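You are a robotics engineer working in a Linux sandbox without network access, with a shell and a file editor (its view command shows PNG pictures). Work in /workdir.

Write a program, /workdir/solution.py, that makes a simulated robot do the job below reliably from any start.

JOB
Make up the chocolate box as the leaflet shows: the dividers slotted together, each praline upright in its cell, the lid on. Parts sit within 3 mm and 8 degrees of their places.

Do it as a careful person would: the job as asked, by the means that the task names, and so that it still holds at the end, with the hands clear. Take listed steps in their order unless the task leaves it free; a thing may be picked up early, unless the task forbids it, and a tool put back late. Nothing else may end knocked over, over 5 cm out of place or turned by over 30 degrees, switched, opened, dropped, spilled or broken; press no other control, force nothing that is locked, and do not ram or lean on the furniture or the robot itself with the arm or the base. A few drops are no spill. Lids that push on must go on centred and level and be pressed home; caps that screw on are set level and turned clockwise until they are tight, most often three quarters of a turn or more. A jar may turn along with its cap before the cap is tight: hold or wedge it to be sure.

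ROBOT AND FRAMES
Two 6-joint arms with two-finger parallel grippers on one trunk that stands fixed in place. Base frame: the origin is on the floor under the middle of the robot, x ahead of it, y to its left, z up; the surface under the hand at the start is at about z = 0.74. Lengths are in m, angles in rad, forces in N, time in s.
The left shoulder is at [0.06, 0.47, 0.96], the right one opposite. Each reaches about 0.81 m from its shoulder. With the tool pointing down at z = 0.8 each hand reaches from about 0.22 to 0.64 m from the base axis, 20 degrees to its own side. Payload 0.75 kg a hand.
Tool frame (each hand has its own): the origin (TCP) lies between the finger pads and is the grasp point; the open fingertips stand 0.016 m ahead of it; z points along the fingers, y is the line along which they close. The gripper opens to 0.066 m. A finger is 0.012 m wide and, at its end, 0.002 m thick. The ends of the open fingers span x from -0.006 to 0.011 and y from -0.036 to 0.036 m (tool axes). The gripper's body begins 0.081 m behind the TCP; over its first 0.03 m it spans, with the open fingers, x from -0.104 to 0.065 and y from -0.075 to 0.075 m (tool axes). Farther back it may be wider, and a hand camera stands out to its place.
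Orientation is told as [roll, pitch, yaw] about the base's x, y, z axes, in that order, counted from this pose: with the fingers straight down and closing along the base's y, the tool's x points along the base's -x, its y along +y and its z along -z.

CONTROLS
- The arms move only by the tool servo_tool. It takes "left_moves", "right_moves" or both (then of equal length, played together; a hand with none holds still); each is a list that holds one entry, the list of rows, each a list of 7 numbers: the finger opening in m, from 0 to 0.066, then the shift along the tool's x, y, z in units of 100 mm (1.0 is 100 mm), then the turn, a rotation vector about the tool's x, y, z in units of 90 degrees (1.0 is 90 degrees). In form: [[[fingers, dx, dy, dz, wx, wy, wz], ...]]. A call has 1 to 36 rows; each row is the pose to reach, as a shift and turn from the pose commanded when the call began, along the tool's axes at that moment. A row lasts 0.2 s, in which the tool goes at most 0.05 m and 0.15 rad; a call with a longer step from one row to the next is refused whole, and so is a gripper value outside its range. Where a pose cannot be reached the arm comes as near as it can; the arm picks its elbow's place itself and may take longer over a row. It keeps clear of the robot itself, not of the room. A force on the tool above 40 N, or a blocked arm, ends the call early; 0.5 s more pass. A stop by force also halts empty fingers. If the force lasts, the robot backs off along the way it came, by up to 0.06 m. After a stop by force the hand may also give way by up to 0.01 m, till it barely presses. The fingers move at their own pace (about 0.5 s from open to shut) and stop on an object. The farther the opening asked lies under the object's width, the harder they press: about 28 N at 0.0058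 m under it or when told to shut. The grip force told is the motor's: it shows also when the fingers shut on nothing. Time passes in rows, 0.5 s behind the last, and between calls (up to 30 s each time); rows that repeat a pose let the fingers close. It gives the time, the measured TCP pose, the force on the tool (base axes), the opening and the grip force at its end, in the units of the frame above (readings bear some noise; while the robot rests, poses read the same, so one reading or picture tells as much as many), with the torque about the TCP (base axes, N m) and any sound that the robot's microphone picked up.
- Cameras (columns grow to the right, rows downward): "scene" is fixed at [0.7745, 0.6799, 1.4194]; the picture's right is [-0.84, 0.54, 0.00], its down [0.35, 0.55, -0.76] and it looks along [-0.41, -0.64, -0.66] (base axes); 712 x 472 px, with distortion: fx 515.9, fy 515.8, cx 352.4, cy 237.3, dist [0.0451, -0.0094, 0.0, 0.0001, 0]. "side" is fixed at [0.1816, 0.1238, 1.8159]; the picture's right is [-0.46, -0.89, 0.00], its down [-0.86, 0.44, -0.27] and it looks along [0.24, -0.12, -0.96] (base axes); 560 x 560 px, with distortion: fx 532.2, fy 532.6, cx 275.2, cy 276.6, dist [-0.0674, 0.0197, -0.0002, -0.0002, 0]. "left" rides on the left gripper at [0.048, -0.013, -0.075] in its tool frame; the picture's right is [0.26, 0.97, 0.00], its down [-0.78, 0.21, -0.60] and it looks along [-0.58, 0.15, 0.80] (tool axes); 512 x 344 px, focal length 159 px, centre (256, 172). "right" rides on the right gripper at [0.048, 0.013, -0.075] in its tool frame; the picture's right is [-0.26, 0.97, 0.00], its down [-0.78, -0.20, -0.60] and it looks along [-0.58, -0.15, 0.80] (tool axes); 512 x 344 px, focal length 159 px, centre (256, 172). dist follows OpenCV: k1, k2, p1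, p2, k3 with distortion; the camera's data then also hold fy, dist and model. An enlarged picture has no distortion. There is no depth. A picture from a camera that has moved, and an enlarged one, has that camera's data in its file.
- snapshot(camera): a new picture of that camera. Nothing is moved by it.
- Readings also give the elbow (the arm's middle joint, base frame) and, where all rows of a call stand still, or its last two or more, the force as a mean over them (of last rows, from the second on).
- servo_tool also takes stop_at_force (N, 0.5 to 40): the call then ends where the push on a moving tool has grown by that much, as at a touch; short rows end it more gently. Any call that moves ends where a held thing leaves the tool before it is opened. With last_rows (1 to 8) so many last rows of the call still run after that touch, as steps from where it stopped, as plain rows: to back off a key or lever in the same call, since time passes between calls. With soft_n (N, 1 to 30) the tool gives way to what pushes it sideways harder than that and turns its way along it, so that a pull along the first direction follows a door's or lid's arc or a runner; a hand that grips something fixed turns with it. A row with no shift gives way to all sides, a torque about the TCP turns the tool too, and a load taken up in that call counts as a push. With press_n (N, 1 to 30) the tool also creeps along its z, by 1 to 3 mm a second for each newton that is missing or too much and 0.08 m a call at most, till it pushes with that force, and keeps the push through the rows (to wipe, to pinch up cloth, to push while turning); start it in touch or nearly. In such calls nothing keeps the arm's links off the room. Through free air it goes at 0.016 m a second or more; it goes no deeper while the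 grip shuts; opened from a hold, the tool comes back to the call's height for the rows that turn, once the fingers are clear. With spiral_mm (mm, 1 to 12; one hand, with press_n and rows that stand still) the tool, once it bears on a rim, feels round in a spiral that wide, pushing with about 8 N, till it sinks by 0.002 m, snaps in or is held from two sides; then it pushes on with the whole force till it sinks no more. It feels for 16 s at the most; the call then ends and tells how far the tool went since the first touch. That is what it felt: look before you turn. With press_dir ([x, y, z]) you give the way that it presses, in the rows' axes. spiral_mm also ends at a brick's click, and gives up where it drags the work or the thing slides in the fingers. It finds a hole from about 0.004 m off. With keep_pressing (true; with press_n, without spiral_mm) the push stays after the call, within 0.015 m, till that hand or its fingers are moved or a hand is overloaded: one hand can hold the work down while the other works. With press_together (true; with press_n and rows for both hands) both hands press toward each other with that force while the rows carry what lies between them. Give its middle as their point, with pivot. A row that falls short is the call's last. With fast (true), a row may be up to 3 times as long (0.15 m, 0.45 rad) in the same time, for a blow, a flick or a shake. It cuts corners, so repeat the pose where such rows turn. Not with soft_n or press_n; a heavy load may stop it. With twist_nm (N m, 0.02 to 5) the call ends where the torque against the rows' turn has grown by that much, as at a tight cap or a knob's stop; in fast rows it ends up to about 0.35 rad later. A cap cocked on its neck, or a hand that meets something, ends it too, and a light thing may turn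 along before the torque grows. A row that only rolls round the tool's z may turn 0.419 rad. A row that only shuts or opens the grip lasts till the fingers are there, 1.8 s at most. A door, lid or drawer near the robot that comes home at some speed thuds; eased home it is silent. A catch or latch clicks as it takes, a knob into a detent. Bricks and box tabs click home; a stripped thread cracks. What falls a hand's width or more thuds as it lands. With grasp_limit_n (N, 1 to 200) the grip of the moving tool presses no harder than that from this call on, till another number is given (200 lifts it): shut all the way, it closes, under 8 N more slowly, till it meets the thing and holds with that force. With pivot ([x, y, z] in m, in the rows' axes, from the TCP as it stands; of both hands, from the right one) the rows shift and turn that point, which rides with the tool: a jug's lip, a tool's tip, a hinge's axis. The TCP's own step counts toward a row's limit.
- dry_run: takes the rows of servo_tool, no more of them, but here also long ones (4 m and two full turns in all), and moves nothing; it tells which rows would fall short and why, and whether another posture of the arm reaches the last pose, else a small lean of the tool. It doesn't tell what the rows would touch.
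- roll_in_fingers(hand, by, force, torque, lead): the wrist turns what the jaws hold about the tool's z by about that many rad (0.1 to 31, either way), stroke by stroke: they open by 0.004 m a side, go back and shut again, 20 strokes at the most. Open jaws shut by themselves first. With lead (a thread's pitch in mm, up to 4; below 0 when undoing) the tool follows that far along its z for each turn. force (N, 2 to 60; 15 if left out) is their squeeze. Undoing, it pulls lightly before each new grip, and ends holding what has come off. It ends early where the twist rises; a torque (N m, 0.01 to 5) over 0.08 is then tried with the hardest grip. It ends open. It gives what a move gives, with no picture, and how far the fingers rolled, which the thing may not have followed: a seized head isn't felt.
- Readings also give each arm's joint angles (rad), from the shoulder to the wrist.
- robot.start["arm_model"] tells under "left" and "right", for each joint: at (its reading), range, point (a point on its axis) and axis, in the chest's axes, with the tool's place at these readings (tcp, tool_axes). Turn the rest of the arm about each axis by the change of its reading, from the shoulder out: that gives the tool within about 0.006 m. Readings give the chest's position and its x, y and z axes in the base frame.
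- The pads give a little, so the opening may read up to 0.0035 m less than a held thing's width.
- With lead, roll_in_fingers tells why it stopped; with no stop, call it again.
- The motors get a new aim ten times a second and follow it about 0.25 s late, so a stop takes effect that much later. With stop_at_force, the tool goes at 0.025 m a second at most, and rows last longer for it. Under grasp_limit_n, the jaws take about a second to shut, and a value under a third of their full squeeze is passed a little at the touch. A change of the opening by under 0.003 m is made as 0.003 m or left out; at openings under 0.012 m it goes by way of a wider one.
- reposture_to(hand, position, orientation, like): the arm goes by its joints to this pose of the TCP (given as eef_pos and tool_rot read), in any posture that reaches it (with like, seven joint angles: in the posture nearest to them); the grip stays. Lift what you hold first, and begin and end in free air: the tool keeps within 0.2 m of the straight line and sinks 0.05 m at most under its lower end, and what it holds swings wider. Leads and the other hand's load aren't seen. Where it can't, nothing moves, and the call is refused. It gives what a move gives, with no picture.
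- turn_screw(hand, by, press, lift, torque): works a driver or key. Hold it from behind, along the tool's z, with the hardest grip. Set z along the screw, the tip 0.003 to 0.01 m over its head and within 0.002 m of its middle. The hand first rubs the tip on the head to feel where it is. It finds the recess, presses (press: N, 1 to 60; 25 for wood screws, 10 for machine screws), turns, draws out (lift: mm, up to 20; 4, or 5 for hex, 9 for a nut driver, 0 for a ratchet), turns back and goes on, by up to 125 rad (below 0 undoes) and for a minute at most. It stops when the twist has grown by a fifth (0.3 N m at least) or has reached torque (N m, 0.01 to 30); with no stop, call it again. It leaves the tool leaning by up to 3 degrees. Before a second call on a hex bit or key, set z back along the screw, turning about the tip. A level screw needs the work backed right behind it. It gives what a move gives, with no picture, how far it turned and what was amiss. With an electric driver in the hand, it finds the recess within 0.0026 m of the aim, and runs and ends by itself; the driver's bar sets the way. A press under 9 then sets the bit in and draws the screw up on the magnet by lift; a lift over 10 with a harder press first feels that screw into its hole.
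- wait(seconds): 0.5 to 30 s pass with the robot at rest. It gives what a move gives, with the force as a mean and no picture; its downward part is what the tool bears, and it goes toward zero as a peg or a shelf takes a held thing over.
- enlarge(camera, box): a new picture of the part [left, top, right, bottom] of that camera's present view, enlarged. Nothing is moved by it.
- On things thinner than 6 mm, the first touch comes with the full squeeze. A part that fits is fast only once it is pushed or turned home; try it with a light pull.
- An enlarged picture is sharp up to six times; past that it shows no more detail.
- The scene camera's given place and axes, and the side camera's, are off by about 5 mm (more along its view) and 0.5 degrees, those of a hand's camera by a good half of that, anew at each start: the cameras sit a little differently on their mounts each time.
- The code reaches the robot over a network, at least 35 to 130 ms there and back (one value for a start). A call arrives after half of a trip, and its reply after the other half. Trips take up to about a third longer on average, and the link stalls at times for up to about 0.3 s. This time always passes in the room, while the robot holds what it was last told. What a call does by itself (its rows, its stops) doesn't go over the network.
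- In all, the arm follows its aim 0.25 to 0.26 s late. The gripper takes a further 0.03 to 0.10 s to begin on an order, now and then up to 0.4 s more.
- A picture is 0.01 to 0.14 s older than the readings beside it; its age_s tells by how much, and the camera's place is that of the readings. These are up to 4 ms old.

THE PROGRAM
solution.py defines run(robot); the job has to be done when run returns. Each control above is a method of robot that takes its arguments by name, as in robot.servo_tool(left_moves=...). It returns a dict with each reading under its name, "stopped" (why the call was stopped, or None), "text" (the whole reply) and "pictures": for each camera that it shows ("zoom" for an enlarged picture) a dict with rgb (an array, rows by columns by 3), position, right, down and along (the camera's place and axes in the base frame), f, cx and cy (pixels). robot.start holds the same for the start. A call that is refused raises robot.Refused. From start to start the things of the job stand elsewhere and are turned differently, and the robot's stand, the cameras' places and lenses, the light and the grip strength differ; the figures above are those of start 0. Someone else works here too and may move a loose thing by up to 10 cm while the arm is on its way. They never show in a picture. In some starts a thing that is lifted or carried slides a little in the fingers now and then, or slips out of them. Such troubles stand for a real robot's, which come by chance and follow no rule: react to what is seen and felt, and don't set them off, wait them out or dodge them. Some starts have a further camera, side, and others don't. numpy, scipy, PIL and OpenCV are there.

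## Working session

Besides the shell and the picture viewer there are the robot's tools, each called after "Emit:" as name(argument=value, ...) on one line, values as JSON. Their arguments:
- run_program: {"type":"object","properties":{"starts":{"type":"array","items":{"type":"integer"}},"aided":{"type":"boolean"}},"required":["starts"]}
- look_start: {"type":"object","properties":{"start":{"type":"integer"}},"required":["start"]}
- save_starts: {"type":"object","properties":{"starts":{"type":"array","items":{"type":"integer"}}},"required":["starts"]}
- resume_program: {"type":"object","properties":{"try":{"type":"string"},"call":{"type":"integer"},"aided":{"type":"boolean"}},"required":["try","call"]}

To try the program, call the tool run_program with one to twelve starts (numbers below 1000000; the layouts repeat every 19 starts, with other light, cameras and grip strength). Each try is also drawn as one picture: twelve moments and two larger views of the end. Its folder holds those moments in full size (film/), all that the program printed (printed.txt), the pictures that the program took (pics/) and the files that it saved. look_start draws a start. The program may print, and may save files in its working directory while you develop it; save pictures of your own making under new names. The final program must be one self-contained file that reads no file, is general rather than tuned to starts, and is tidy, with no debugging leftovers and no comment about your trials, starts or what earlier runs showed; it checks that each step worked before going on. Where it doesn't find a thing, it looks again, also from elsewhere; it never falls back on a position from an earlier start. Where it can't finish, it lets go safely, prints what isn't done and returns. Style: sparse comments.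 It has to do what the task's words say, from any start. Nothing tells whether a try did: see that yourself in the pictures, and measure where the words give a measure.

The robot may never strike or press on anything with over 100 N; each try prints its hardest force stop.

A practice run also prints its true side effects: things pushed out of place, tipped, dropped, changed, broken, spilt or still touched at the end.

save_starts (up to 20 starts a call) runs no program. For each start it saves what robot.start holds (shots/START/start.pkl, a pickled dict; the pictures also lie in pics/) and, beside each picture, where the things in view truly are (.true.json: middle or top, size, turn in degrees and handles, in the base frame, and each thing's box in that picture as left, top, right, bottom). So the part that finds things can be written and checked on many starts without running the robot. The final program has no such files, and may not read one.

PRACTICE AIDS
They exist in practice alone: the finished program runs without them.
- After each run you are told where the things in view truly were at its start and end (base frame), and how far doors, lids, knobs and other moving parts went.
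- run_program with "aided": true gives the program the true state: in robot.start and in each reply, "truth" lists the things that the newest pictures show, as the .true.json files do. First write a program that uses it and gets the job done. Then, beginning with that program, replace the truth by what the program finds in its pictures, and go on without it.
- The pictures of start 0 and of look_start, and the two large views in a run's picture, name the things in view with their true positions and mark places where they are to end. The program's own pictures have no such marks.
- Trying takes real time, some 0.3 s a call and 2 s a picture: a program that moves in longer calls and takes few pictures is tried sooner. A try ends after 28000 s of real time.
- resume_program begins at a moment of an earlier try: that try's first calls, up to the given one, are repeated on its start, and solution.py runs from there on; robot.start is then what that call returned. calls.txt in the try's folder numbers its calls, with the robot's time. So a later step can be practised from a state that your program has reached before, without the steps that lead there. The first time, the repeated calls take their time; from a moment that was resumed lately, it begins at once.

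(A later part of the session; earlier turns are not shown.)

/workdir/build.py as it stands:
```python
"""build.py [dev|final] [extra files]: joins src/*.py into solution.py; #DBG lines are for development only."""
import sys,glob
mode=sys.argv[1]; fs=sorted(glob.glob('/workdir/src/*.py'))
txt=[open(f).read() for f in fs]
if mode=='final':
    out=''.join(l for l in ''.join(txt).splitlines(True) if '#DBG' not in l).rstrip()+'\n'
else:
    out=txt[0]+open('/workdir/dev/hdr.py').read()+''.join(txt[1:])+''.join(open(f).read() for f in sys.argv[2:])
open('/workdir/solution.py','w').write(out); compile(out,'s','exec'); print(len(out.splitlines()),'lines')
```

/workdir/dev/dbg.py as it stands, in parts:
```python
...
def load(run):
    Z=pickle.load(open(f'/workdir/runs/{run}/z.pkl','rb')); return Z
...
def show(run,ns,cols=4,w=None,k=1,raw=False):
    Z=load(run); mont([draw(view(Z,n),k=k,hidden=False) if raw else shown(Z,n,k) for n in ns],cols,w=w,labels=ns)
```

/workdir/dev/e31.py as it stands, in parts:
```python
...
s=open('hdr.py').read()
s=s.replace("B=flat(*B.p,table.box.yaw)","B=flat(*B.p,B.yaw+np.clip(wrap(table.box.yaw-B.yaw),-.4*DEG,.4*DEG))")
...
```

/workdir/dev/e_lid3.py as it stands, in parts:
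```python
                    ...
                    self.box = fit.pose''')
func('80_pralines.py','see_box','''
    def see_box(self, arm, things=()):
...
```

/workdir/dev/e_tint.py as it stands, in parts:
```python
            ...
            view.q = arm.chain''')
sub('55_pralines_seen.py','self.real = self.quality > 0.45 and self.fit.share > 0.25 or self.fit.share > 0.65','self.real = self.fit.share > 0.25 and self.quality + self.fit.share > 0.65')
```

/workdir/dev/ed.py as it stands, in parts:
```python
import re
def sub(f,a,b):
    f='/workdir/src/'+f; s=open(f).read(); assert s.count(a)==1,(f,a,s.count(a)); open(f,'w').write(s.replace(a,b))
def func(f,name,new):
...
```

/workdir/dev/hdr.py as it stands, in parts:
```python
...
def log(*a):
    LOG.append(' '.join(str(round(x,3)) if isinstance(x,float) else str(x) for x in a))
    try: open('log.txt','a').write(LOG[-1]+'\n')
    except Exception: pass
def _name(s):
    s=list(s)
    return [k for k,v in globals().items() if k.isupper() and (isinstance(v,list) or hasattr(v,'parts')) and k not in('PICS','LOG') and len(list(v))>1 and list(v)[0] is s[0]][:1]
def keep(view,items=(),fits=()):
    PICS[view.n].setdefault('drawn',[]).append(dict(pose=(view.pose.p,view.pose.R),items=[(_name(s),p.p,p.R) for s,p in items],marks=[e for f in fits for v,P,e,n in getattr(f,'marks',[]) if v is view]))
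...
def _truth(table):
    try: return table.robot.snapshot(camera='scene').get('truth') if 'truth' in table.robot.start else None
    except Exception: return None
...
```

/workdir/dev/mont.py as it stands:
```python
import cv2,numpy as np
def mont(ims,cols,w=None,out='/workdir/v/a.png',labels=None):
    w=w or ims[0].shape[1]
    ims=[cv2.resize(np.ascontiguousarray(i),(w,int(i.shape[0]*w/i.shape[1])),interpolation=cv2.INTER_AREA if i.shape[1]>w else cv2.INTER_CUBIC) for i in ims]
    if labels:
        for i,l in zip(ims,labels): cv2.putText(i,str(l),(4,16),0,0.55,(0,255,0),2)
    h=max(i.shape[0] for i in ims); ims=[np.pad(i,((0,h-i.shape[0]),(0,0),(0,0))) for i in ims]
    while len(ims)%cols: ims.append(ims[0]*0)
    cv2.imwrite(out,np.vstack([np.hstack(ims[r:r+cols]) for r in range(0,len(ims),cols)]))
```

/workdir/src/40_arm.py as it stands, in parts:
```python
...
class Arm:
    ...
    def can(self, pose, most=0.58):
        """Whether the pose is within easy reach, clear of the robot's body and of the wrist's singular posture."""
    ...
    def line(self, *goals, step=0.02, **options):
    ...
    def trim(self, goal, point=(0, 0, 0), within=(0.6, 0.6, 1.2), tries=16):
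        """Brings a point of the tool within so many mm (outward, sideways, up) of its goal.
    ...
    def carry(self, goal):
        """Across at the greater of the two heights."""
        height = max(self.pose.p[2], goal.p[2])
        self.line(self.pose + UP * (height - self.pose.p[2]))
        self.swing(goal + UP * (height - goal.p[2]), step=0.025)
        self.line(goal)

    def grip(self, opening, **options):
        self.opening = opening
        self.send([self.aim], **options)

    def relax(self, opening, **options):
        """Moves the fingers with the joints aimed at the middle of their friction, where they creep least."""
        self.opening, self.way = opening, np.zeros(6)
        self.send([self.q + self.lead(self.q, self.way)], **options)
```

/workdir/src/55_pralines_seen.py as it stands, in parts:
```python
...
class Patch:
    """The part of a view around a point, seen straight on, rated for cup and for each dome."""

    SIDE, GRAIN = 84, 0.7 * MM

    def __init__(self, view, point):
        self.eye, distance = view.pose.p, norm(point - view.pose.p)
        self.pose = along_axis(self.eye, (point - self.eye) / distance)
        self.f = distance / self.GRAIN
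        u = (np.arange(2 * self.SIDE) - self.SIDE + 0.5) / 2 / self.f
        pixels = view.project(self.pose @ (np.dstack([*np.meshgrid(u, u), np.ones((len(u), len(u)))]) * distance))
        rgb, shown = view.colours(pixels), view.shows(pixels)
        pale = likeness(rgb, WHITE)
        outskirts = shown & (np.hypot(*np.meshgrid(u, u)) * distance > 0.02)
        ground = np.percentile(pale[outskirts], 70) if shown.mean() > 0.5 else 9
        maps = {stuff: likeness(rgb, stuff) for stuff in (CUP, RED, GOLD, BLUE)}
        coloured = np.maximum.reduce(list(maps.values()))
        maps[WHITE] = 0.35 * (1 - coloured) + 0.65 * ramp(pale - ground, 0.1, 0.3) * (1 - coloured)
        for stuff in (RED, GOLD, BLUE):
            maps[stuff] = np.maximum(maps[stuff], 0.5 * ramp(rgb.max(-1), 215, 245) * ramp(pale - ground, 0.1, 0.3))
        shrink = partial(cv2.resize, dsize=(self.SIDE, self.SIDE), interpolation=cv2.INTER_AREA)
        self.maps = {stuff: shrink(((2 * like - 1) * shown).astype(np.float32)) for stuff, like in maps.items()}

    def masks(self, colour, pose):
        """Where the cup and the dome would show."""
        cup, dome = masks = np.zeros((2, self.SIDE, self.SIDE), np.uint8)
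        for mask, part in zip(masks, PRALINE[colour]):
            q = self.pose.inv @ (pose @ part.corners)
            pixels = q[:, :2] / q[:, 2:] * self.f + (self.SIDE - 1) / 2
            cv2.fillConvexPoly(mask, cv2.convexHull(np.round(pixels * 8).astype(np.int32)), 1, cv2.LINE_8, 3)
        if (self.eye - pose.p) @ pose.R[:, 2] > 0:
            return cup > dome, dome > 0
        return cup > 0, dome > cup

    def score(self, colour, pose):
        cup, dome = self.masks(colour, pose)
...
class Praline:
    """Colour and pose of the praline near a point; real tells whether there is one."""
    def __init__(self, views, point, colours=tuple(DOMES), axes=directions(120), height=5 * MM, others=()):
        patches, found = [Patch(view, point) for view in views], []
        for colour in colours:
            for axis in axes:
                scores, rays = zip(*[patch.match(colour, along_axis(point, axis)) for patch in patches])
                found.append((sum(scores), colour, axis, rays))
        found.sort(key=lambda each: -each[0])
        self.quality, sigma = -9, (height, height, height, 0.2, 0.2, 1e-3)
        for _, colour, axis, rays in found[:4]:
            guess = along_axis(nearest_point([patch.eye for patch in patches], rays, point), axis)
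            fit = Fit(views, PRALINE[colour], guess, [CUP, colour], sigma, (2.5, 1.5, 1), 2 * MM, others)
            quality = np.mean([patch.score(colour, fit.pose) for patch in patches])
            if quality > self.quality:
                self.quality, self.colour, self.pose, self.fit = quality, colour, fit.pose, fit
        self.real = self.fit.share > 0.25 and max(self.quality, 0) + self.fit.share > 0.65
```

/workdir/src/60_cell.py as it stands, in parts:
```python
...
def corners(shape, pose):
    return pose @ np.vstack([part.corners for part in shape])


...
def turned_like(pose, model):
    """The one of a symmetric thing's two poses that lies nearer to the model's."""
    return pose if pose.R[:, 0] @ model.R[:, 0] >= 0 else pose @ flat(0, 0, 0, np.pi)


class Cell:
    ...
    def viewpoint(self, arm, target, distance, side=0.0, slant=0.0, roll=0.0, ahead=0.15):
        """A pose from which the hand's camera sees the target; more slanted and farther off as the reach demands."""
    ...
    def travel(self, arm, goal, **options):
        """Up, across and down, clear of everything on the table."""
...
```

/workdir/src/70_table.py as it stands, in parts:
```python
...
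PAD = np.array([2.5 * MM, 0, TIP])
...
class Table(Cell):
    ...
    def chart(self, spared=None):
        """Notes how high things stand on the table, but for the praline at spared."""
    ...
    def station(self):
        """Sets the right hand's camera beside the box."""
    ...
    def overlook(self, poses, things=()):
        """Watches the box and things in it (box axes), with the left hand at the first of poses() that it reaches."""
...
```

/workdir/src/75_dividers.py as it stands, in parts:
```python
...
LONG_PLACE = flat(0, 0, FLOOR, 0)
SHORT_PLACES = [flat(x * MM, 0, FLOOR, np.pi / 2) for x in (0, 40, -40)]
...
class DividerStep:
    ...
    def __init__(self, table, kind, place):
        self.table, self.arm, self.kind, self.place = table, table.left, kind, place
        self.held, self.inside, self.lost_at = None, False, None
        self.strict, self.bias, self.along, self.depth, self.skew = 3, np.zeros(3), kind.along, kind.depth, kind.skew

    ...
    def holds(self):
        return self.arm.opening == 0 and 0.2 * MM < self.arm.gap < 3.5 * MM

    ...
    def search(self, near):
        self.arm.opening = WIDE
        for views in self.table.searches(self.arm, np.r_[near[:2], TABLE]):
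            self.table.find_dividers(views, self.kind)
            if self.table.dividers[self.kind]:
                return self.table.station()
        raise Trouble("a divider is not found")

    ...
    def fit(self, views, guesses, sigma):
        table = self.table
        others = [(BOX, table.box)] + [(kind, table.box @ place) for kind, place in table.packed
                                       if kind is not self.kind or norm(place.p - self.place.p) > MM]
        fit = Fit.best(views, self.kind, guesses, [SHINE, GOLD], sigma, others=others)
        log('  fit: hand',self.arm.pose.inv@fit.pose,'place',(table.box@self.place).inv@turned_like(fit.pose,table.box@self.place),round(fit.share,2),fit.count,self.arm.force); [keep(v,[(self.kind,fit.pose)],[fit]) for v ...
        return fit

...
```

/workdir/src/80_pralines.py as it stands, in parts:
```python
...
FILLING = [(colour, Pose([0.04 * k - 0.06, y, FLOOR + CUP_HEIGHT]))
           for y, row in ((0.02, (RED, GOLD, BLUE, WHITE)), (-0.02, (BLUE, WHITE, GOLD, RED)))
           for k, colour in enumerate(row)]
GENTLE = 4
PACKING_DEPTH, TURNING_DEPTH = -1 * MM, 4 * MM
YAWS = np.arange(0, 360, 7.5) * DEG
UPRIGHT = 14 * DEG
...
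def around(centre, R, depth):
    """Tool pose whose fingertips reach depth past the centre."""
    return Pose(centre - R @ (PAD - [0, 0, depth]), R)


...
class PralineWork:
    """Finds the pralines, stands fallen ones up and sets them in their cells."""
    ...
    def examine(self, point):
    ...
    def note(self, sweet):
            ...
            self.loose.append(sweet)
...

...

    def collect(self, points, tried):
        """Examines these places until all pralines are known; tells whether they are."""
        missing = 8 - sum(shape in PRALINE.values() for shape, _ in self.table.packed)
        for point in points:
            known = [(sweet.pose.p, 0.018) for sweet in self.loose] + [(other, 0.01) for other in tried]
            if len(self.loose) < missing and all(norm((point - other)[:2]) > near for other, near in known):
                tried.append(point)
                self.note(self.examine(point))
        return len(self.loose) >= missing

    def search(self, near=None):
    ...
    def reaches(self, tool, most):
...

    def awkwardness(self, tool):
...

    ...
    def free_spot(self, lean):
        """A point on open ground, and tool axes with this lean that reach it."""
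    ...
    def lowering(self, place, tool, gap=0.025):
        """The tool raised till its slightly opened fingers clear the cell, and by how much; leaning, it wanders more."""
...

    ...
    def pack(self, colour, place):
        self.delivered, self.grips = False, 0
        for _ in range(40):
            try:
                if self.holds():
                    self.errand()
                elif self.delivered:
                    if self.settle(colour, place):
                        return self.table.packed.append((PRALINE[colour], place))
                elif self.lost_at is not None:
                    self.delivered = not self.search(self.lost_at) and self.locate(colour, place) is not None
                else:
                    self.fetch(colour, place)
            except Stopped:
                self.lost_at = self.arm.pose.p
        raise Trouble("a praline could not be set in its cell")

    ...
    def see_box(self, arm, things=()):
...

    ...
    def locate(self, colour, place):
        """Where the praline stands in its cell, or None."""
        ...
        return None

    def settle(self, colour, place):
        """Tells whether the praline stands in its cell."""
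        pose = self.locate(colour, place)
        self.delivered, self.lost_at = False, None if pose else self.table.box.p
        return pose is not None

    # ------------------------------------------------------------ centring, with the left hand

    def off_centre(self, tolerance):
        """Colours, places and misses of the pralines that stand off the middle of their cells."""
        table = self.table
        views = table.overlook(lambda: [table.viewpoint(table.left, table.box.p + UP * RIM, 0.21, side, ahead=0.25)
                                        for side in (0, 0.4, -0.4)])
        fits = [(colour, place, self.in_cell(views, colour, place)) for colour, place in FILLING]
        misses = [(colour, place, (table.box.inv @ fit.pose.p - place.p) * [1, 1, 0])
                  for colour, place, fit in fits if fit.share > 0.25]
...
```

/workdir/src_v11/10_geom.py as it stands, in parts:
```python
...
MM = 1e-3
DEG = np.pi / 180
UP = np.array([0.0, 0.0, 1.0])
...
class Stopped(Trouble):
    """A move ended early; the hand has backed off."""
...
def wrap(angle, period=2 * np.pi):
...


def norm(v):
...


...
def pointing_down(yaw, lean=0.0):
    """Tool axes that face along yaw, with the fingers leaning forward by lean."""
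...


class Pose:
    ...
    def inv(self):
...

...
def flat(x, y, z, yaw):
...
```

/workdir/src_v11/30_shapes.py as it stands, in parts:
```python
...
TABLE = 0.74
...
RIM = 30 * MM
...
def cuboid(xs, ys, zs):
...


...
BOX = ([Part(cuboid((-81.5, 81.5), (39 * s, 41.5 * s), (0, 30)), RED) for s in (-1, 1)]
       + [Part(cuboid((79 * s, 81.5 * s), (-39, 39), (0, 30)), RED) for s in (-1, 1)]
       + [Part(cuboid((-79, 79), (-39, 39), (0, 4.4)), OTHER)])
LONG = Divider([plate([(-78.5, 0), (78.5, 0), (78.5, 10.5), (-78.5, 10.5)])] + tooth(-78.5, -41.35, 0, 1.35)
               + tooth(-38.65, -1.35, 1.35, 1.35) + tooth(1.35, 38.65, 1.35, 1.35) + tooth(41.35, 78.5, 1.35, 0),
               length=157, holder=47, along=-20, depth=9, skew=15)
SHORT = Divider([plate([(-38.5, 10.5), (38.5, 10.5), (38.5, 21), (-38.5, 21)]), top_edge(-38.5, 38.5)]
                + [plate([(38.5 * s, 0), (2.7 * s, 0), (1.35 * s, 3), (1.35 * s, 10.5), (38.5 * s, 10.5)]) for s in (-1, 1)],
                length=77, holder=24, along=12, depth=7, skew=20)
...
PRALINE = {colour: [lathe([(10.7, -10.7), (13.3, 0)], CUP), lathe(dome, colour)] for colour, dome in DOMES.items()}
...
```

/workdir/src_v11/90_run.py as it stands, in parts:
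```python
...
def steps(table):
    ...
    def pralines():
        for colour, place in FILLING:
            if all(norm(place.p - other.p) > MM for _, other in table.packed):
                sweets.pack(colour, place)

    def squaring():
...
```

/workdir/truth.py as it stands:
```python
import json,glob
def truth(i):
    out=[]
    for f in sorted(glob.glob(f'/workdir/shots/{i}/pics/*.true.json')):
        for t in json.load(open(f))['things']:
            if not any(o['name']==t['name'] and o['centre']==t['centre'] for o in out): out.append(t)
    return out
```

```bash
cd /workdir && cp -r src src_v12 && cd dev && cat ed.py && cat > e70.py <<'EOF'
from ed import *
sub('10_geom','import re\n','import re\nfrom collections import Counter\n')
sub('55_pralines_seen','''    """The part of a view around a point, seen straight on, rated for cup and for each dome."""
''','''    """The part of a view around a point, seen straight on, rated for cup and for each dome; others' colours don't count."""
''')
sub('55_pralines_seen','def __init__(self, view, point):','def __init__(self, view, point, others):')
sub('55_pralines_seen','''for stuff, like in maps.items()}

    def masks(self, colour, pose):
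        """Where the cup and the dome would show."""
        cup, dome = masks = np.zeros((2, self.SIDE, self.SIDE), np.uint8)
        for mask, part in zip(masks, PRALINE[colour]):
            q = self.pose.inv @ (pose @ part.corners)
            pixels = q[:, :2] / q[:, 2:] * self.f + (self.SIDE - 1) / 2
            cv2.fillConvexPoly(mask, cv2.convexHull(np.round(pixels * 8).astype(np.int32)), 1, cv2.LINE_8, 3)
''','''for stuff, like in maps.items()}
        for part, pose in [(part, pose) for shape, pose in others for part in shape if part.stuff in maps]:
            self.maps[part.stuff] -= self.mask(part, pose) * np.maximum(self.maps[part.stuff], 0)

    def mask(self, part, pose):
        q = self.pose.inv @ (pose @ part.corners)
        pixels = q[:, :2] / q[:, 2:] * self.f + (self.SIDE - 1) / 2
        outline = cv2.convexHull(np.round(pixels * 8).astype(np.int32))
        return cv2.fillConvexPoly(np.zeros((self.SIDE, self.SIDE), np.uint8), outline, 1, cv2.LINE_8, 3)

    def masks(self, colour, pose):
        """Where the cup and the dome would show."""
        cup, dome = (self.mask(part, pose) for part in PRALINE[colour])
''')
sub('55_pralines_seen','Patch(view, point) for view','Patch(view, point, others) for view')
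sub('80_pralines','''    def collect(self, points, tried):
        """Examines these places until all pralines are known; tells whether they are."""
        missing = 8 - sum(shape in PRALINE.values() for shape, _ in self.table.packed)
        for point in points:
            known = [(sweet.pose.p, 0.018) for sweet in self.loose] + [(other, 0.01) for other in tried]
            if len(self.loose) < missing and all(norm((point - other)[:2]) > near for other, near in known):
                tried.append(point)
                self.note(self.examine(point))
        return len(self.loose) >= missing
''','''    def unfilled(self):
        return [(colour, place) for colour, place in FILLING if all(place is not at for _, at in self.table.packed)]

    def lacking(self):
        """The colours of the pralines that are neither packed nor known; one that lies cup up may be of any."""
        plain = Counter(sweet.colour for sweet in self.loose if sweet.pose.tilt < 110 * DEG)
        lacking = Counter(colour for colour, _ in self.unfilled()) - plain
        return list(lacking) if lacking.total() + plain.total() > len(self.loose) else []

    def collect(self, points, tried):
        """Examines these places until all pralines are known; tells whether they are."""
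        for point in points:
            known = [(sweet.pose.p, 0.018) for sweet in self.loose] + [(other, 0.01) for other in tried]
            if self.lacking() and all(norm((point - other)[:2]) > near for other, near in known):
                tried.append(point)
                self.note(self.examine(point))
        return not self.lacking()
''')
sub('90_run','''        for colour, place in FILLING:
            if all(norm(place.p - other.p) > MM for _, other in table.packed):
                sweets.pack(colour, place)
''','''        for colour, place in sweets.unfilled():
            sweets.pack(colour, place)
''')
sub('80_pralines','''                    self.delivered = not self.search(self.lost_at) and self.locate(colour, place) is not None
''','''                    self.retrieve(colour, place)
''')
sub('80_pralines','''    # ------------------------------------------------------------ centring, with the left hand
''','''    # ------------------------------------------------------------ after a slip

    def retrieve(self, colour, place):
        """Looks for a lost praline on the table, then in the box."""
        if self.search(self.lost_at):
            return
        sweet = self.stray()
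        if sweet and (sweet.colour != colour or sweet.pose.tilt > UPRIGHT or norm(sweet.pose.p - place.p) > 0.012):
            self.fish_out(sweet)
        else:
            self.delivered = self.locate(colour, place) is not None

    def stray(self):
        """A praline (box axes) that has fallen into a cell or onto the dividers, or None."""
        table, views = self.table, []
        table.station()
        for roll in (1.3, -1.3):
            view = table.overlook(lambda: [table.viewpoint(table.left, table.box.p + UP * RIM, 0.19, roll=share * roll, ahead=0.25)
                                           for share in (1, 0.5, 0)])[0]
            view.pose = table.box.inv @ view.pose
            views.append(view)
        points = [place.p for _, place in self.unfilled()] + list(np.array(cuboid(range(-60, 61, 20), (-20, 0, 20), (35,))) * MM)
        found = [Praline(views, point, self.lacking(), others=[(BOX, Pose())] + table.packed) for point in points]
        found = [sweet for sweet in found if all(norm(sweet.pose.p - at.p) > 0.012 for shape, at in table.packed if shape in PRALINE.values())]
        sweet = max(found, key=lambda each: each.quality + each.fit.share)
        log('STRAY',[v.n for v in views],[(s.colour,(s.pose.p*1e3).round().tolist(),round(s.pose.tilt/DEG),round(s.quality,2),round(s.fit.share,2)) for s in sorted(found,key=lambda s:-s.quality-s.fit.share)[:4]],true_stray(table,views,self.lacking())); [keep(v,[(PRALINE[sweet.colour],sweet.pose)],[sweet.fit]) for v in views]  #DBG
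        return sweet if sweet.real else None

    def fish_out(self, sweet):
        """Draws the praline to the middle with the fingertips, then takes it as deep as the dividers let them in."""
        table, arm = self.table, self.table.left
        self.arm, self.lost_at = arm, table.box.p
        place = min((place for _, place in FILLING), key=lambda each: norm(each.p - sweet.pose.p))
        ways = []
        for yaw, shift in product(YAWS[::2], np.arange(-6, 7, 2) * MM):
            R = pointing_down(yaw)
            width = np.ptp(corners(PRALINE[sweet.colour], sweet.pose) @ R[:, 1])
            way = around(sweet.pose.p + R[:, 1] * shift, R, TURNING_DEPTH)
            tool, rise = self.lowering(place, table.box @ way, width)
            ways.append(((rise + 0.3 * abs(shift) + 0.3 * width) / MM + self.awkwardness(tool) + 99 * (not self.reaches(tool, 0.6)), way, width))
        cost, way, width = min(ways, key=lambda each: each[0])
        table.chart()
        self.errand = partial(self.set_down, sweet.colour, *self.free_spot(0))
        arm.opening = width + 0.009
        table.travel(arm, table.box @ way + UP * 0.04)
        if not self.see_box(arm):
            return
        for spare in (0.009, 0.002):
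            tool = self.lowering(place, table.box @ way, width + spare - 0.0035)[0] + UP * -2 * MM
            arm.relax(width + spare)
            arm.line(tool, step=0.004)
            arm.trim(tool, PAD, (0.8, 0.8, 1), 8)
            arm.relax(0, grasp_limit_n=GENTLE)
            log('  FISH',round(cost,1),round(way.yaw/DEG),round(width*1e3,1),table.box.inv@(arm.pose@PAD)*1e3,(arm.pose@PAD-tool@PAD)*1e3,round(arm.gap*1e3,1),arm.force)  #DBG
        held = arm.pose.inv @ table.box @ sweet.pose
        self.held = Pose(held.p * [1, 0, 1], held.R)
        if not self.holds():
            arm.relax(width)
        arm.line(arm.pose + UP * 0.02, arm.pose + UP * 0.05, step=0.007)

    # ------------------------------------------------------------ centring, with the left hand
''')
EOF
python3 e70.py && cat >> hdr.py <<'EOF'
def true_stray(table,views,colours):
    T=_truth(table); out=None
    b=[t for t in T or [] if t['name']=='chocolate box']
    if b:
        B=turned_like(flat(*b[0]['centre'][:2],TABLE,b[0]['yaw']*DEG),table.box); B=flat(*B.p,B.yaw+np.clip(wrap(table.box.yaw-B.yaw),-.4*DEG,.4*DEG))
        out=[(t['name'][:4],(B.inv@np.array(t['centre'])*1e3).round().tolist(),t['tilt']) for t in T if 'praline' in t['name']]
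        out=[o for o in out if abs(o[1][0])<130 and abs(o[1][1])<90 and all(norm(np.array(o[1])*MM-at.p)>.008 for s,at in table.packed if s in PRALINE.values())]
    PICS[views[0].n]['stray']=dict(ns=[v.n for v in views],poses=[(v.pose.p,v.pose.R) for v in views],colours=colours,packed=[(_name(s) or [c for c in PRALINE if PRALINE[c] is s],at.p,at.R) for s,at in table.packed],truth=out)
    return 'TRUE',out
EOF
cat > x22.py <<'EOF'

_put=PralineWork.put
_drops=[]
def _drop_put(self,colour,place,R):
    table,arm=self.table,self.arm
    k=8-len(self.unfilled())
    rng=np.random.default_rng(int(abs(table.right.q[0])*1e6))
    if k not in _drops and rng.random()<0.6:
        _drops.append(k)
        at=place.p+np.r_[rng.normal(0,0.005,2),0] if rng.random()<0.25 else np.r_[rng.uniform(-.075,.075),rng.uniform(-.035,.035),place.p[2]]
        goal=Pose(table.box@at+UP*rng.uniform(.04,.055)-R@self.held.p,R)
        if arm.can(goal,.6):
            arm.carry(goal)
            arm.grip(0.04)
            log('DROP',k,colour,(at*1e3).round())
            raise Stopped('dropped')
    _drops.append(k)
    return _put(self,colour,place,R)
PralineWork.put=_drop_put
def _retrieve(self,colour,place):
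    near=self.lost_at
    sweet=norm((near-self.table.box.p)[:2])<.14 and self.lacking() and self.stray()
    if sweet and (sweet.colour != colour or sweet.pose.tilt > UPRIGHT or norm(sweet.pose.p - place.p) > 0.012):
        self.fish_out(sweet)
    elif sweet: self.delivered=True
    else: self.delivered = not self.search(near) and self.locate(colour, place) is not None
PralineWork.retrieve=_retrieve
_steps=steps
def steps(table): return _steps(table)[:-1]
EOF
cd .. && python3 build.py dev dev/x22.py && grep -n "packed" src/75_dividers.py
```

```text
import re
def sub(f,a,b):
    f='/workdir/src/'+f; s=open(f).read(); assert s.count(a)==1,(f,a,s.count(a)); open(f,'w').write(s.replace(a,b))
def func(f,name,new):
    """replace a whole function or method"""
    f='/workdir/src/'+f; L=open(f).read().split('\n')
    i=[k for k,l in enumerate(L) if re.match(r'\s*def '+name+r'\(',l) and len(l)-len(l.lstrip())<=4]; assert len(i)==1,(name,i); i=i[0]
    ind=len(L[i])-len(L[i].lstrip()); j=i+1
    while j<len(L) and (not L[j].strip() or len(L[j])-len(L[j].lstrip())>ind): j+=1
    while not L[j-1].strip(): j-=1
    if new is None: L[i:j+(1 if ind else 2)]=[]
    else: L[i:j]=new.strip('\n').split('\n')
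    open(f,'w').write('\n'.join(L))
2342 lines
45:                    return self.table.packed.append((self.kind, self.place))
117:        others = [(BOX, table.box)] + [(kind, table.box @ place) for kind, place in table.packedTraceback (most recent call last):
  File "/workdir/dev/e70.py", line 2, in <module>
    sub('10_geom','import re\n','import re\nfrom collections import Counter\n')
    ~~~^^^^^^^^^^^^^^^^^^^^^^^^^^^^^^^^^^^^^^^^^^^^^^^^^^^^^^^^^^^^^^^^^^^^^^^^
  File "/workdir/dev/ed.py", line 3, in sub
    f='/workdir/src/'+f; s=open(f).read(); assert s.count(a)==1,(f,a,s.count(a)); open(f,'w').write(s.replace(a,b))
                           ~~~~^^^
FileNotFoundError: [Errno 2] No such file or directory: '/workdir/src/10_geom'
```

```bash
cd /workdir/dev && sed -i "s#f='/workdir/src/'+f;#f='/workdir/src/'+f+('' if f.endswith('.py') else '.py');#" ed.py && python3 e70.py && tail -12 hdr.py | head -3 && grep -c true_stray hdr.py
```

```text
def true_miss(table,colour,place):
    T=_truth(table)
    if not T: return ''
0
```

```bash
cd /workdir/dev && cat >> hdr.py <<'EOF'
def true_stray(table,views,colours):
    T=_truth(table); out=None
    b=[t for t in T or [] if t['name']=='chocolate box']
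    if b:
        B=turned_like(flat(*b[0]['centre'][:2],TABLE,b[0]['yaw']*DEG),table.box); B=flat(*B.p,B.yaw+np.clip(wrap(table.box.yaw-B.yaw),-.4*DEG,.4*DEG))
        out=[(t['name'][:4],(B.inv@np.array(t['centre'])*1e3).round().tolist(),t['tilt']) for t in T if 'praline' in t['name']]
        out=[o for o in out if abs(o[1][0])<130 and abs(o[1][1])<90 and all(norm(np.array(o[1])*MM-at.p)>.008 for s,at in table.packed if s in PRALINE.values())]
    PICS[views[0].n]['stray']=dict(ns=[v.n for v in views],poses=[(v.pose.p,v.pose.R) for v in views],colours=colours,packed=[(_name(s) or [c for c in PRALINE if PRALINE[c] is s],at.p,at.R) for s,at in table.packed],truth=out)
    return 'TRUE',out
EOF
cat > t_stray0.py <<'EOF'
from dbg import *
Z=load('046_start205')
vs=views(Z,'checking the filling'); print([v.n for v in vs])
L=[l for l in Z['log'] if 'CELL' in l][:1]; print(L)
n=int(L[0].split()[2]); v=view(Z,n)
d=Z['pics'][n]['drawn'][0]; box=Pose(*d['items'][0][1:]); v.pose=box.inv@Pose(*d['pose'])
packed=[(LONG,LONG_PLACE)]+[(SHORT,p) for p in SHORT_PLACES]+[(PRALINE[c],p) for c,p in FILLING[:4]]
for c,p in FILLING:
    t=time.time(); s=Praline([v],p.p,[c],others=[(BOX,Pose())]+packed); print(c,p.p,s.pose.p*1e3,round(s.pose.tilt/DEG),round(s.quality,2),round(s.fit.share,2),round(time.time()-t,2))
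EOF
OMP_NUM_THREADS=1 python3 t_stray0.py; cd .. && python3 build.py dev dev/x22.py
```

```text
[187, 188, 189, 190, 191, 192, 193, 194, 195, 196, 197, 198, 199, 200, 201, 202, 203, 204, 205, 206, 207, 208, 209, 210, 211, 212]
[' CELL 1 193 194 [-60.  20.] [ 2.16 -4.53  0.04] 0.81 86 ']
1 [-0.06  0.02  0.01] [-57.92  15.51  12.83] 22 0.18 0.84 0.23
2 [-0.02  0.02  0.01] [-18.03  20.25  12.95] 20 -0.11 0.35 0.22
3 [0.02 0.02 0.01] [20.34 19.43 14.32] 13 -0.26 0.39 0.23
4 [0.06 0.02 0.01] [62.64 20.   12.91] 42 -0.09 0.64 0.23
3 [-0.06 -0.02  0.01] [-60.21 -21.07  18.37] 30 0.6 0.72 0.23
4 [-0.02 -0.02  0.01] [-20.02 -19.66  12.44] 7 0.85 0.39 0.24
2 [ 0.02 -0.02  0.01] [ 18.69 -20.05  16.51] 5 0.81 0.38 0.23
1 [ 0.06 -0.02  0.01] [ 57.87 -19.35  17.66] 24 0.74 0.63 0.22
2423 lines
```

Emit:
run_program(starts=[206,207,208,209,211,213,214,205], aided=true)

```text
start 206: the program ran to its end; ended at 2030 s after 1315 calls; force stops 0; side effects: none; picture: runs/047_start206/film.png
truly, at the start (base frame, m): chocolate box middle [0.522, 0.086, 0.755], turned 147.0 degrees; long divider middle [0.551, 0.313, 0.756], turned -99.0 degrees; short divider middle [0.494, 0.403, 0.756], turned -99.0 degrees; short divider middle [0.475, 0.285, 0.756], turned -99.0 degrees; short divider middle [0.409, 0.285, 0.756], turned -99.0 degrees; red praline middle [0.496, -0.109, 0.756], turned -31.0 degrees; gold praline middle [0.403, -0.293, 0.756], turned 30.0 degrees; blue praline middle [0.426, -0.34, 0.757], turned -130.0 degrees; white praline middle [0.308, -0.102, 0.756], turned -29.0 degrees; blue praline middle [0.448, -0.207, 0.757], turned 30.0 degrees; white praline middle [0.52, -0.225, 0.756], turned -176.0 degrees; gold praline middle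 [0.528, -0.271, 0.756], turned 79.0 degrees; red praline middle [0.574, -0.297, 0.756], turned 78.0 degrees; chocolate box lid middle [0.382, 0.475, 0.765], turned -135.0 degrees; chocolate box parts board middle [0.455, -0.225, 0.743], turned -87.0 degrees; chocolate box leaflet middle [0.742, 0.03, 0.873], turned -93.0 degrees
truly, at the end (base frame, m): chocolate box middle [0.348, 0.028, 0.755], turned 103.0 degrees; long divider middle [0.349, 0.028, 0.753], turned -78.0 degrees; short divider middle [0.349, 0.028, 0.753], turned 12.0 degrees; short divider middle [0.357, -0.012, 0.754], turned -178.0 degrees; short divider middle [0.341, 0.067, 0.753], turned -168.0 degrees; red praline middle [0.496, -0.109, 0.756], turned -31.0 degrees; gold praline middle [0.403, -0.293, 0.756], turned 30.0 degrees; blue praline middle [0.426, -0.34, 0.757], turned -130.0 degrees; white praline middle [0.308, -0.102, 0.756], turned -29.0 degrees; blue praline middle [0.448, -0.207, 0.757], turned 30.0 degrees; white praline middle [0.52, -0.225, 0.756], turned -176.0 degrees; gold praline middle [0.528, -0.271, 0.756], turned 79.0 degrees; red praline middle [0.369, 0.002, 0.754], turned -44.0 degrees; chocolate box lid middle [0.378, 0.476, 0.765], turned -135.0 degrees; chocolate box parts board middle [0.436, 0.352, 0.746], turned -99.0 degrees; chocolate box parts board middle [0.455, -0.225, 0.743], turned -87.0 degrees
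Stopped: a praline could not be set in its cell. Not done: the pralines, checking the filling.

start 207: the program ran to its end; ended at 983 s after 796 calls; force stops 0; side effects: none; picture: runs/047_start207/film.png
truly, at the start (base frame, m): chocolate box middle [0.468, 0.045, 0.755], turned -76.0 degrees; long divider middle [0.515, 0.274, 0.756], turned -90.0 degrees; short divider middle [0.444, 0.354, 0.756], turned -90.0 degrees; short divider middle [0.445, 0.234, 0.756], turned -90.0 degrees; short divider middle [0.381, 0.223, 0.756], turned -90.0 degrees; red praline middle [0.391, -0.405, 0.756], turned -91.0 degrees; gold praline middle [0.355, -0.149, 0.756], turned 134.0 degrees; blue praline middle [0.391, -0.323, 0.757], turned 24.0 degrees; white praline middle [0.269, -0.178, 0.756], turned -49.0 degrees; blue praline middle [0.501, -0.304, 0.757], turned -111.0 degrees; white praline middle [0.466, -0.378, 0.756], turned -84.0 degrees; gold praline middle [0.522, -0.177, 0.756], turned -111.0 degrees; red praline middle [0.454, -0.214, 0.756], turned -31.0 degrees; chocolate box lid middle [0.373, 0.399, 0.765], turned 83.0 degrees; chocolate box parts board middle [0.4, 0.293, 0.746], turned -90.0 degrees; chocolate box parts board middle [0.396, -0.278, 0.743], turned -93.0 degrees
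truly, at the end (base frame, m): chocolate box middle [0.285, 0.029, 0.755], turned -72.0 degrees; long divider middle [0.285, 0.029, 0.754], turned -71.0 degrees; short divider middle [0.272, 0.068, 0.753], turned 18.0 degrees; short divider middle [0.297, -0.008, 0.754], turned 19.0 degrees; short divider middle [0.284, 0.03, 0.754], turned 19.0 degrees; red praline middle [0.284, -0.034, 0.753], turned -162.0 degrees; gold praline middle [0.298, 0.056, 0.753], turned 152.0 degrees; blue praline middle [0.31, 0.016, 0.754], turned 55.0 degrees; white praline middle [0.323, -0.021, 0.753], turned -46.0 degrees; blue praline middle [0.248, 0.08, 0.754], turned -42.0 degrees; white praline middle [0.26, 0.041, 0.753], turned -42.0 degrees; gold praline middle [0.272, 0.003, 0.753], turned -72.0 degrees; red praline middle [0.286, 0.094, 0.753], turned 6.0 degrees; chocolate box lid middle [0.37, 0.4, 0.765], turned 83.0 degrees; chocolate box parts board middle [0.397, 0.294, 0.746], turned -90.0 degrees; chocolate box parts board middle [0.396, -0.278, 0.743], turned -93.0 degrees
The chocolate box is made up.

start 208: the program ran to its end; ended at 2418 s after 1436 calls; force stops 0; side effects: none; picture: runs/047_start208/film.png
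truly, at the start (base frame, m): chocolate box middle [0.489, 0.162, 0.755], turned 78.0 degrees; long divider middle [0.556, 0.43, 0.756], turned -89.0 degrees; short divider middle [0.485, 0.509, 0.756], turned -89.0 degrees; short divider middle [0.487, 0.389, 0.756], turned -89.0 degrees; short divider middle [0.422, 0.378, 0.756], turned -89.0 degrees; red praline middle [0.383, -0.045, 0.756], turned 37.0 degrees; gold praline middle [0.434, -0.232, 0.756], turned 74.0 degrees; blue praline middle [0.53, -0.025, 0.757], turned 117.0 degrees; white praline middle [0.469, -0.029, 0.756], turned -58.0 degrees; blue praline middle [0.322, 0.029, 0.75], turned -91.0 degrees; white praline middle [0.333, -0.275, 0.756], turned 135.0 degrees; gold praline middle [0.557, -0.154, 0.756], turned -17.0 degrees; red praline middle [0.443, 0.01, 0.75], turned 117.0 degrees; chocolate box lid middle [0.34, 0.374, 0.765], turned -101.0 degrees; chocolate box parts board middle [0.441, 0.448, 0.746], turned -89.0 degrees; chocolate box parts board middle [0.423, -0.144, 0.743], turned -91.0 degrees
truly, at the end (base frame, m): chocolate box middle [0.401, 0.071, 0.755], turned 149.0 degrees; long divider middle [0.401, 0.072, 0.754], turned -32.0 degrees; short divider middle [0.435, 0.051, 0.753], turned -108.0 degrees; short divider middle [0.401, 0.072, 0.753], turned 59.0 degrees; short divider middle [0.367, 0.091, 0.767], turned 58.0 degrees; red praline middle [0.453, 0.06, 0.754], turned -69.0 degrees; gold praline middle [0.434, -0.233, 0.756], turned 74.0 degrees; blue praline middle [0.531, -0.027, 0.757], turned 117.0 degrees; white praline middle [0.47, -0.03, 0.756], turned -59.0 degrees; blue praline middle [0.322, 0.029, 0.75], turned -91.0 degrees; white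 praline middle [0.333, -0.276, 0.756], turned 134.0 degrees; gold praline middle [0.557, -0.155, 0.756], turned -18.0 degrees; red praline middle [0.471, 0.005, 0.75], turned 104.0 degrees; chocolate box lid middle [0.341, 0.374, 0.765], turned -101.0 degrees; chocolate box parts board middle [0.443, 0.448, 0.746], turned -89.0 degrees; chocolate box parts board middle [0.423, -0.146, 0.743], turned -92.0 degrees
Stopped: a praline could not be set in its cell. Not done: the pralines, checking the filling.

start 209: the program ran to its end; ended at 1068 s after 857 calls; force stops 0; side effects: none; picture: runs/047_start209/film.png
truly, at the start (base frame, m): chocolate box middle [0.457, 0.015, 0.755], turned -112.0 degrees; long divider middle [0.558, 0.288, 0.756], turned -102.0 degrees; short divider middle [0.506, 0.38, 0.756], turned -102.0 degrees; short divider middle [0.481, 0.263, 0.756], turned -102.0 degrees; short divider middle [0.416, 0.267, 0.756], turned -102.0 degrees; red praline middle [0.374, -0.179, 0.756], turned -118.0 degrees; gold praline middle [0.29, -0.15, 0.753], turned -178.0 degrees; blue praline middle [0.31, -0.216, 0.757], turned -153.0 degrees; white praline middle [0.507, -0.338, 0.756], turned 77.0 degrees; blue praline middle [0.583, -0.22, 0.757], turned -34.0 degrees; white praline middle [0.521, -0.279, 0.756], turned 93.0 degrees; gold praline middle [0.326, -0.328, 0.756], turned 179.0 degrees; red praline middle [0.418, -0.289, 0.756], turned 136.0 degrees; chocolate box lid middle [0.354, 0.351, 0.765], turned -102.0 degrees; chocolate box parts board middle [0.456, -0.265, 0.743], turned -77.0 degrees; chocolate box parts board middle [0.45, 0.331, 0.746], turned -102.0 degrees
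truly, at the end (base frame, m): chocolate box middle [0.306, 0.032, 0.755], turned -90.0 degrees; long divider middle [0.305, 0.032, 0.753], turned -91.0 degrees; short divider middle [0.305, 0.032, 0.753], turned -1.0 degrees; short divider middle [0.306, 0.072, 0.754], turned 179.0 degrees; short divider middle [0.305, -0.008, 0.753], turned 180.0 degrees; red praline middle [0.287, -0.027, 0.753], turned -134.0 degrees; gold praline middle [0.287, 0.012, 0.753], turned 125.0 degrees; blue praline middle [0.324, 0.01, 0.754], turned -156.0 degrees; white praline middle [0.325, -0.029, 0.753], turned 107.0 degrees; blue praline middle [0.287, 0.091, 0.754], turned 40.0 degrees; white praline middle [0.287, 0.052, 0.753], turned 107.0 degrees; gold praline middle [0.327, 0.052, 0.753], turned -173.0 degrees; red praline middle [0.326, 0.089, 0.753], turned 166.0 degrees; chocolate box lid middle [0.351, 0.351, 0.765], turned -101.0 degrees; chocolate box parts board middle [0.446, 0.332, 0.746], turned -101.0 degrees; chocolate box parts board middle [0.456, -0.265, 0.743], turned -77.0 degrees
The chocolate box is made up.

start 211: the program ran to its end; ended at 2121 s after 1391 calls; force stops 0; side effects: none; picture: runs/047_start211/film.png
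truly, at the start (base frame, m): chocolate box middle [0.465, 0.044, 0.755], turned -91.0 degrees; long divider middle [0.55, 0.292, 0.756], turned -90.0 degrees; short divider middle [0.48, 0.373, 0.756], turned -90.0 degrees; short divider middle [0.479, 0.253, 0.756], turned -90.0 degrees; short divider middle [0.414, 0.243, 0.756], turned -90.0 degrees; red praline middle [0.318, -0.335, 0.756], turned 123.0 degrees; gold praline middle [0.449, -0.388, 0.753], turned -113.0 degrees; blue praline middle [0.52, -0.281, 0.757], turned -40.0 degrees; white praline middle [0.332, -0.274, 0.756], turned 103.0 degrees; blue praline middle [0.396, -0.355, 0.757], turned -33.0 degrees; white praline middle [0.313, -0.232, 0.756], turned -174.0 degrees; gold praline middle [0.435, -0.196, 0.756], turned -34.0 degrees; red praline middle [0.586, -0.277, 0.756], turned 94.0 degrees; chocolate box lid middle [0.312, 0.249, 0.764], turned 93.0 degrees; chocolate box parts board middle [0.448, -0.24, 0.743], turned -90.0 degrees; chocolate box parts board middle [0.435, 0.313, 0.746], turned -90.0 degrees
truly, at the end (base frame, m): chocolate box middle [0.304, -0.036, 0.755], turned -87.0 degrees; long divider middle [0.305, -0.036, 0.754], turned -87.0 degrees; short divider middle [0.305, -0.036, 0.753], turned -177.0 degrees; short divider middle [0.306, -0.076, 0.757], turned -177.0 degrees; short divider middle [0.303, 0.004, 0.753], turned -177.0 degrees; red praline middle [0.289, -0.01, 0.753], turned -162.0 degrees; gold praline middle [0.449, -0.404, 0.753], turned -139.0 degrees; blue praline middle [0.524, -0.29, 0.757], turned -37.0 degrees; white praline middle [0.336, -0.289, 0.756], turned 105.0 degrees; blue praline middle [0.403, -0.368, 0.757], turned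 -31.0 degrees; white praline middle [0.316, -0.248, 0.756], turned -172.0 degrees; gold praline middle [0.436, -0.208, 0.756], turned -32.0 degrees; red praline middle [0.59, -0.283, 0.756], turned 97.0 degrees; chocolate box lid middle [0.314, 0.248, 0.764], turned 92.0 degrees; chocolate box parts board middle [0.439, 0.313, 0.746], turned -90.0 degrees; chocolate box parts board middle [0.451, -0.252, 0.743], turned -88.0 degrees
Stopped: a praline could not be set in its cell. Not done: the pralines, checking the filling.

start 213: the program ran to its end; ended at 1376 s after 1046 calls; force stops 0; side effects: none; picture: runs/047_start213/film.png
truly, at the start (base frame, m): chocolate box middle [0.498, 0.15, 0.755], turned 138.0 degrees; long divider middle [0.539, 0.391, 0.756], turned -93.0 degrees; short divider middle [0.473, 0.474, 0.756], turned -93.0 degrees; short divider middle [0.467, 0.354, 0.756], turned -93.0 degrees; short divider middle [0.402, 0.348, 0.756], turned -93.0 degrees; red praline middle [0.33, -0.011, 0.756], turned 171.0 degrees; gold praline middle [0.404, -0.213, 0.756], turned -50.0 degrees; blue praline middle [0.594, -0.226, 0.757], turned 154.0 degrees; white praline middle [0.414, -0.277, 0.756], turned -54.0 degrees; blue praline middle [0.459, -0.21, 0.757], turned -151.0 degrees; white praline middle [0.39, -0.005, 0.756], turned 64.0 degrees; gold praline middle [0.595, -0.165, 0.756], turned 29.0 degrees; red praline middle [0.544, -0.14, 0.756], turned 108.0 degrees; chocolate box lid middle [0.363, 0.488, 0.765], turned -29.0 degrees; chocolate box parts board middle [0.459, -0.148, 0.743], turned -97.0 degrees; chocolate box parts board middle [0.425, 0.417, 0.746], turned -93.0 degrees
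truly, at the end (base frame, m): chocolate box middle [0.39, 0.076, 0.755], turned 132.0 degrees; long divider middle [0.389, 0.076, 0.753], turned -48.0 degrees; short divider middle [0.389, 0.076, 0.753], turned -137.0 degrees; short divider middle [0.362, 0.106, 0.753], turned 40.0 degrees; short divider middle [0.416, 0.046, 0.753], turned 42.0 degrees; red praline middle [0.365, 0.132, 0.753], turned 163.0 degrees; gold praline middle [0.389, 0.047, 0.753], turned -64.0 degrees; blue praline middle [0.417, 0.074, 0.754], turned 167.0 degrees; white praline middle [0.446, 0.046, 0.753], turned -46.0 degrees; blue praline middle [0.334, 0.107, 0.754], turned -107.0 degrees; white praline middle [0.362, 0.078, 0.753], turned 63.0 degrees; gold praline middle [0.391, 0.104, 0.753], turned 44.0 degrees; red praline middle [0.415, 0.018, 0.753], turned 105.0 degrees; chocolate box lid middle [0.364, 0.487, 0.765], turned -28.0 degrees; chocolate box parts board middle [0.428, 0.416, 0.746], turned -93.0 degrees; chocolate box parts board middle [0.457, -0.157, 0.743], turned -96.0 degrees
The chocolate box is made up.

start 214: the program ran to its end; ended at 2916 s after 1720 calls; force stops 0; side effects: none; picture: runs/047_start214/film.png
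truly, at the start (base frame, m): chocolate box middle [0.491, 0.096, 0.755], turned -26.0 degrees; long divider middle [0.571, 0.342, 0.756], turned -87.0 degrees; short divider middle [0.497, 0.417, 0.756], turned -87.0 degrees; short divider middle [0.504, 0.298, 0.756], turned -87.0 degrees; short divider middle [0.44, 0.284, 0.756], turned -87.0 degrees; red praline middle [0.36, -0.317, 0.756], turned -16.0 degrees; gold praline middle [0.561, -0.235, 0.756], turned -120.0 degrees; blue praline middle [0.465, -0.129, 0.757], turned 67.0 degrees; white praline middle [0.597, -0.032, 0.75], turned 165.0 degrees; blue praline middle [0.448, -0.336, 0.757], turned 11.0 degrees; white praline middle [0.573, -0.172, 0.756], turned 21.0 degrees; gold praline middle [0.467, -0.278, 0.756], turned -116.0 degrees; red praline middle [0.3, -0.324, 0.756], turned -123.0 degrees; chocolate box lid middle [0.374, 0.418, 0.765], turned -174.0 degrees; chocolate box parts board middle [0.443, -0.208, 0.743], turned -91.0 degrees; chocolate box parts board middle [0.455, 0.355, 0.746], turned -87.0 degrees
truly, at the end (base frame, m): chocolate box middle [0.363, 0.01, 0.755], turned -87.0 degrees; long divider middle [0.364, 0.01, 0.754], turned -86.0 degrees; short divider middle [0.364, 0.01, 0.753], turned -177.0 degrees; short divider middle [0.366, -0.03, 0.753], turned -179.0 degrees; short divider middle [0.361, 0.05, 0.753], turned -177.0 degrees; red praline middle [0.379, 0.07, 0.753], turned 18.0 degrees; gold praline middle [0.382, 0.031, 0.753], turned -101.0 degrees; blue praline middle [0.465, -0.134, 0.757], turned 68.0 degrees; white praline middle [0.597, -0.032, 0.75], turned 165.0 degrees; blue praline middle [0.384, -0.054, 0.753], turned 127.0 degrees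; white praline middle [0.573, -0.175, 0.756], turned 22.0 degrees; gold praline middle [0.345, -0.055, 0.753], turned 56.0 degrees; red praline middle [0.413, 0.092, 0.75], turned -133.0 degrees; chocolate box lid middle [0.371, 0.418, 0.765], turned -174.0 degrees; chocolate box parts board middle [0.453, 0.355, 0.746], turned -87.0 degrees; chocolate box parts board middle [0.444, -0.214, 0.743], turned -90.0 degrees
Stopped: a place is out of reach. Not done: the pralines, checking the filling.

start 205: the program ran to its end; ended at 2250 s after 1532 calls; force stops 0; side effects: none; picture: runs/047_start205/film.png
truly, at the start (base frame, m): chocolate box middle [0.475, 0.146, 0.755], turned -54.0 degrees; long divider middle [0.563, 0.42, 0.756], turned -90.0 degrees; short divider middle [0.493, 0.5, 0.756], turned -90.0 degrees; short divider middle [0.493, 0.38, 0.756], turned -90.0 degrees; short divider middle [0.428, 0.37, 0.756], turned -90.0 degrees; red praline middle [0.454, -0.141, 0.756], turned -175.0 degrees; gold praline middle [0.516, -0.061, 0.756], turned -81.0 degrees; blue praline middle [0.473, -0.265, 0.757], turned 0.0 degrees; white praline middle [0.429, -0.269, 0.756], turned -166.0 degrees; blue praline middle [0.345, -0.084, 0.757], turned -169.0 degrees; white praline middle [0.567, -0.066, 0.756], turned -76.0 degrees; gold praline middle [0.314, 0.015, 0.752], turned 179.0 degrees; red praline middle [0.411, 0.004, 0.754], turned -44.0 degrees; chocolate box lid middle [0.35, 0.44, 0.765], turned -90.0 degrees; chocolate box parts board middle [0.429, -0.145, 0.743], turned -91.0 degrees; chocolate box parts board middle [0.448, 0.44, 0.746], turned -90.0 degrees
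truly, at the end (base frame, m): chocolate box middle [0.343, 0.075, 0.755], turned -70.0 degrees; long divider middle [0.343, 0.075, 0.753], turned -69.0 degrees; short divider middle [0.343, 0.075, 0.754], turned -154.0 degrees; short divider middle [0.357, 0.037, 0.754], turned 19.0 degrees; short divider middle [0.329, 0.112, 0.754], turned 21.0 degrees; red praline middle [0.416, 0.226, 0.752], turned 84.0 degrees; gold praline middle [0.355, 0.101, 0.753], turned 159.0 degrees; blue praline middle [0.304, 0.122, 0.754], turned 82.0 degrees; white praline middle [0.318, 0.087, 0.753], turned -100.0 degrees; blue praline middle [0.369, 0.068, 0.754], turned -155.0 degrees; white praline middle [0.383, 0.027, 0.753], turned -5.0 degrees; gold praline middle [0.279, 0.002, 0.753], turned 47.0 degrees; red praline middle [0.343, 0.14, 0.753], turned -101.0 degrees; chocolate box lid middle [0.351, 0.44, 0.765], turned -90.0 degrees; chocolate box parts board middle [0.451, 0.44, 0.746], turned -90.0 degrees; chocolate box parts board middle [0.43, -0.154, 0.743], turned -89.0 degrees
Stopped: a praline is out of reach. Not done: the pralines, checking the filling.
```

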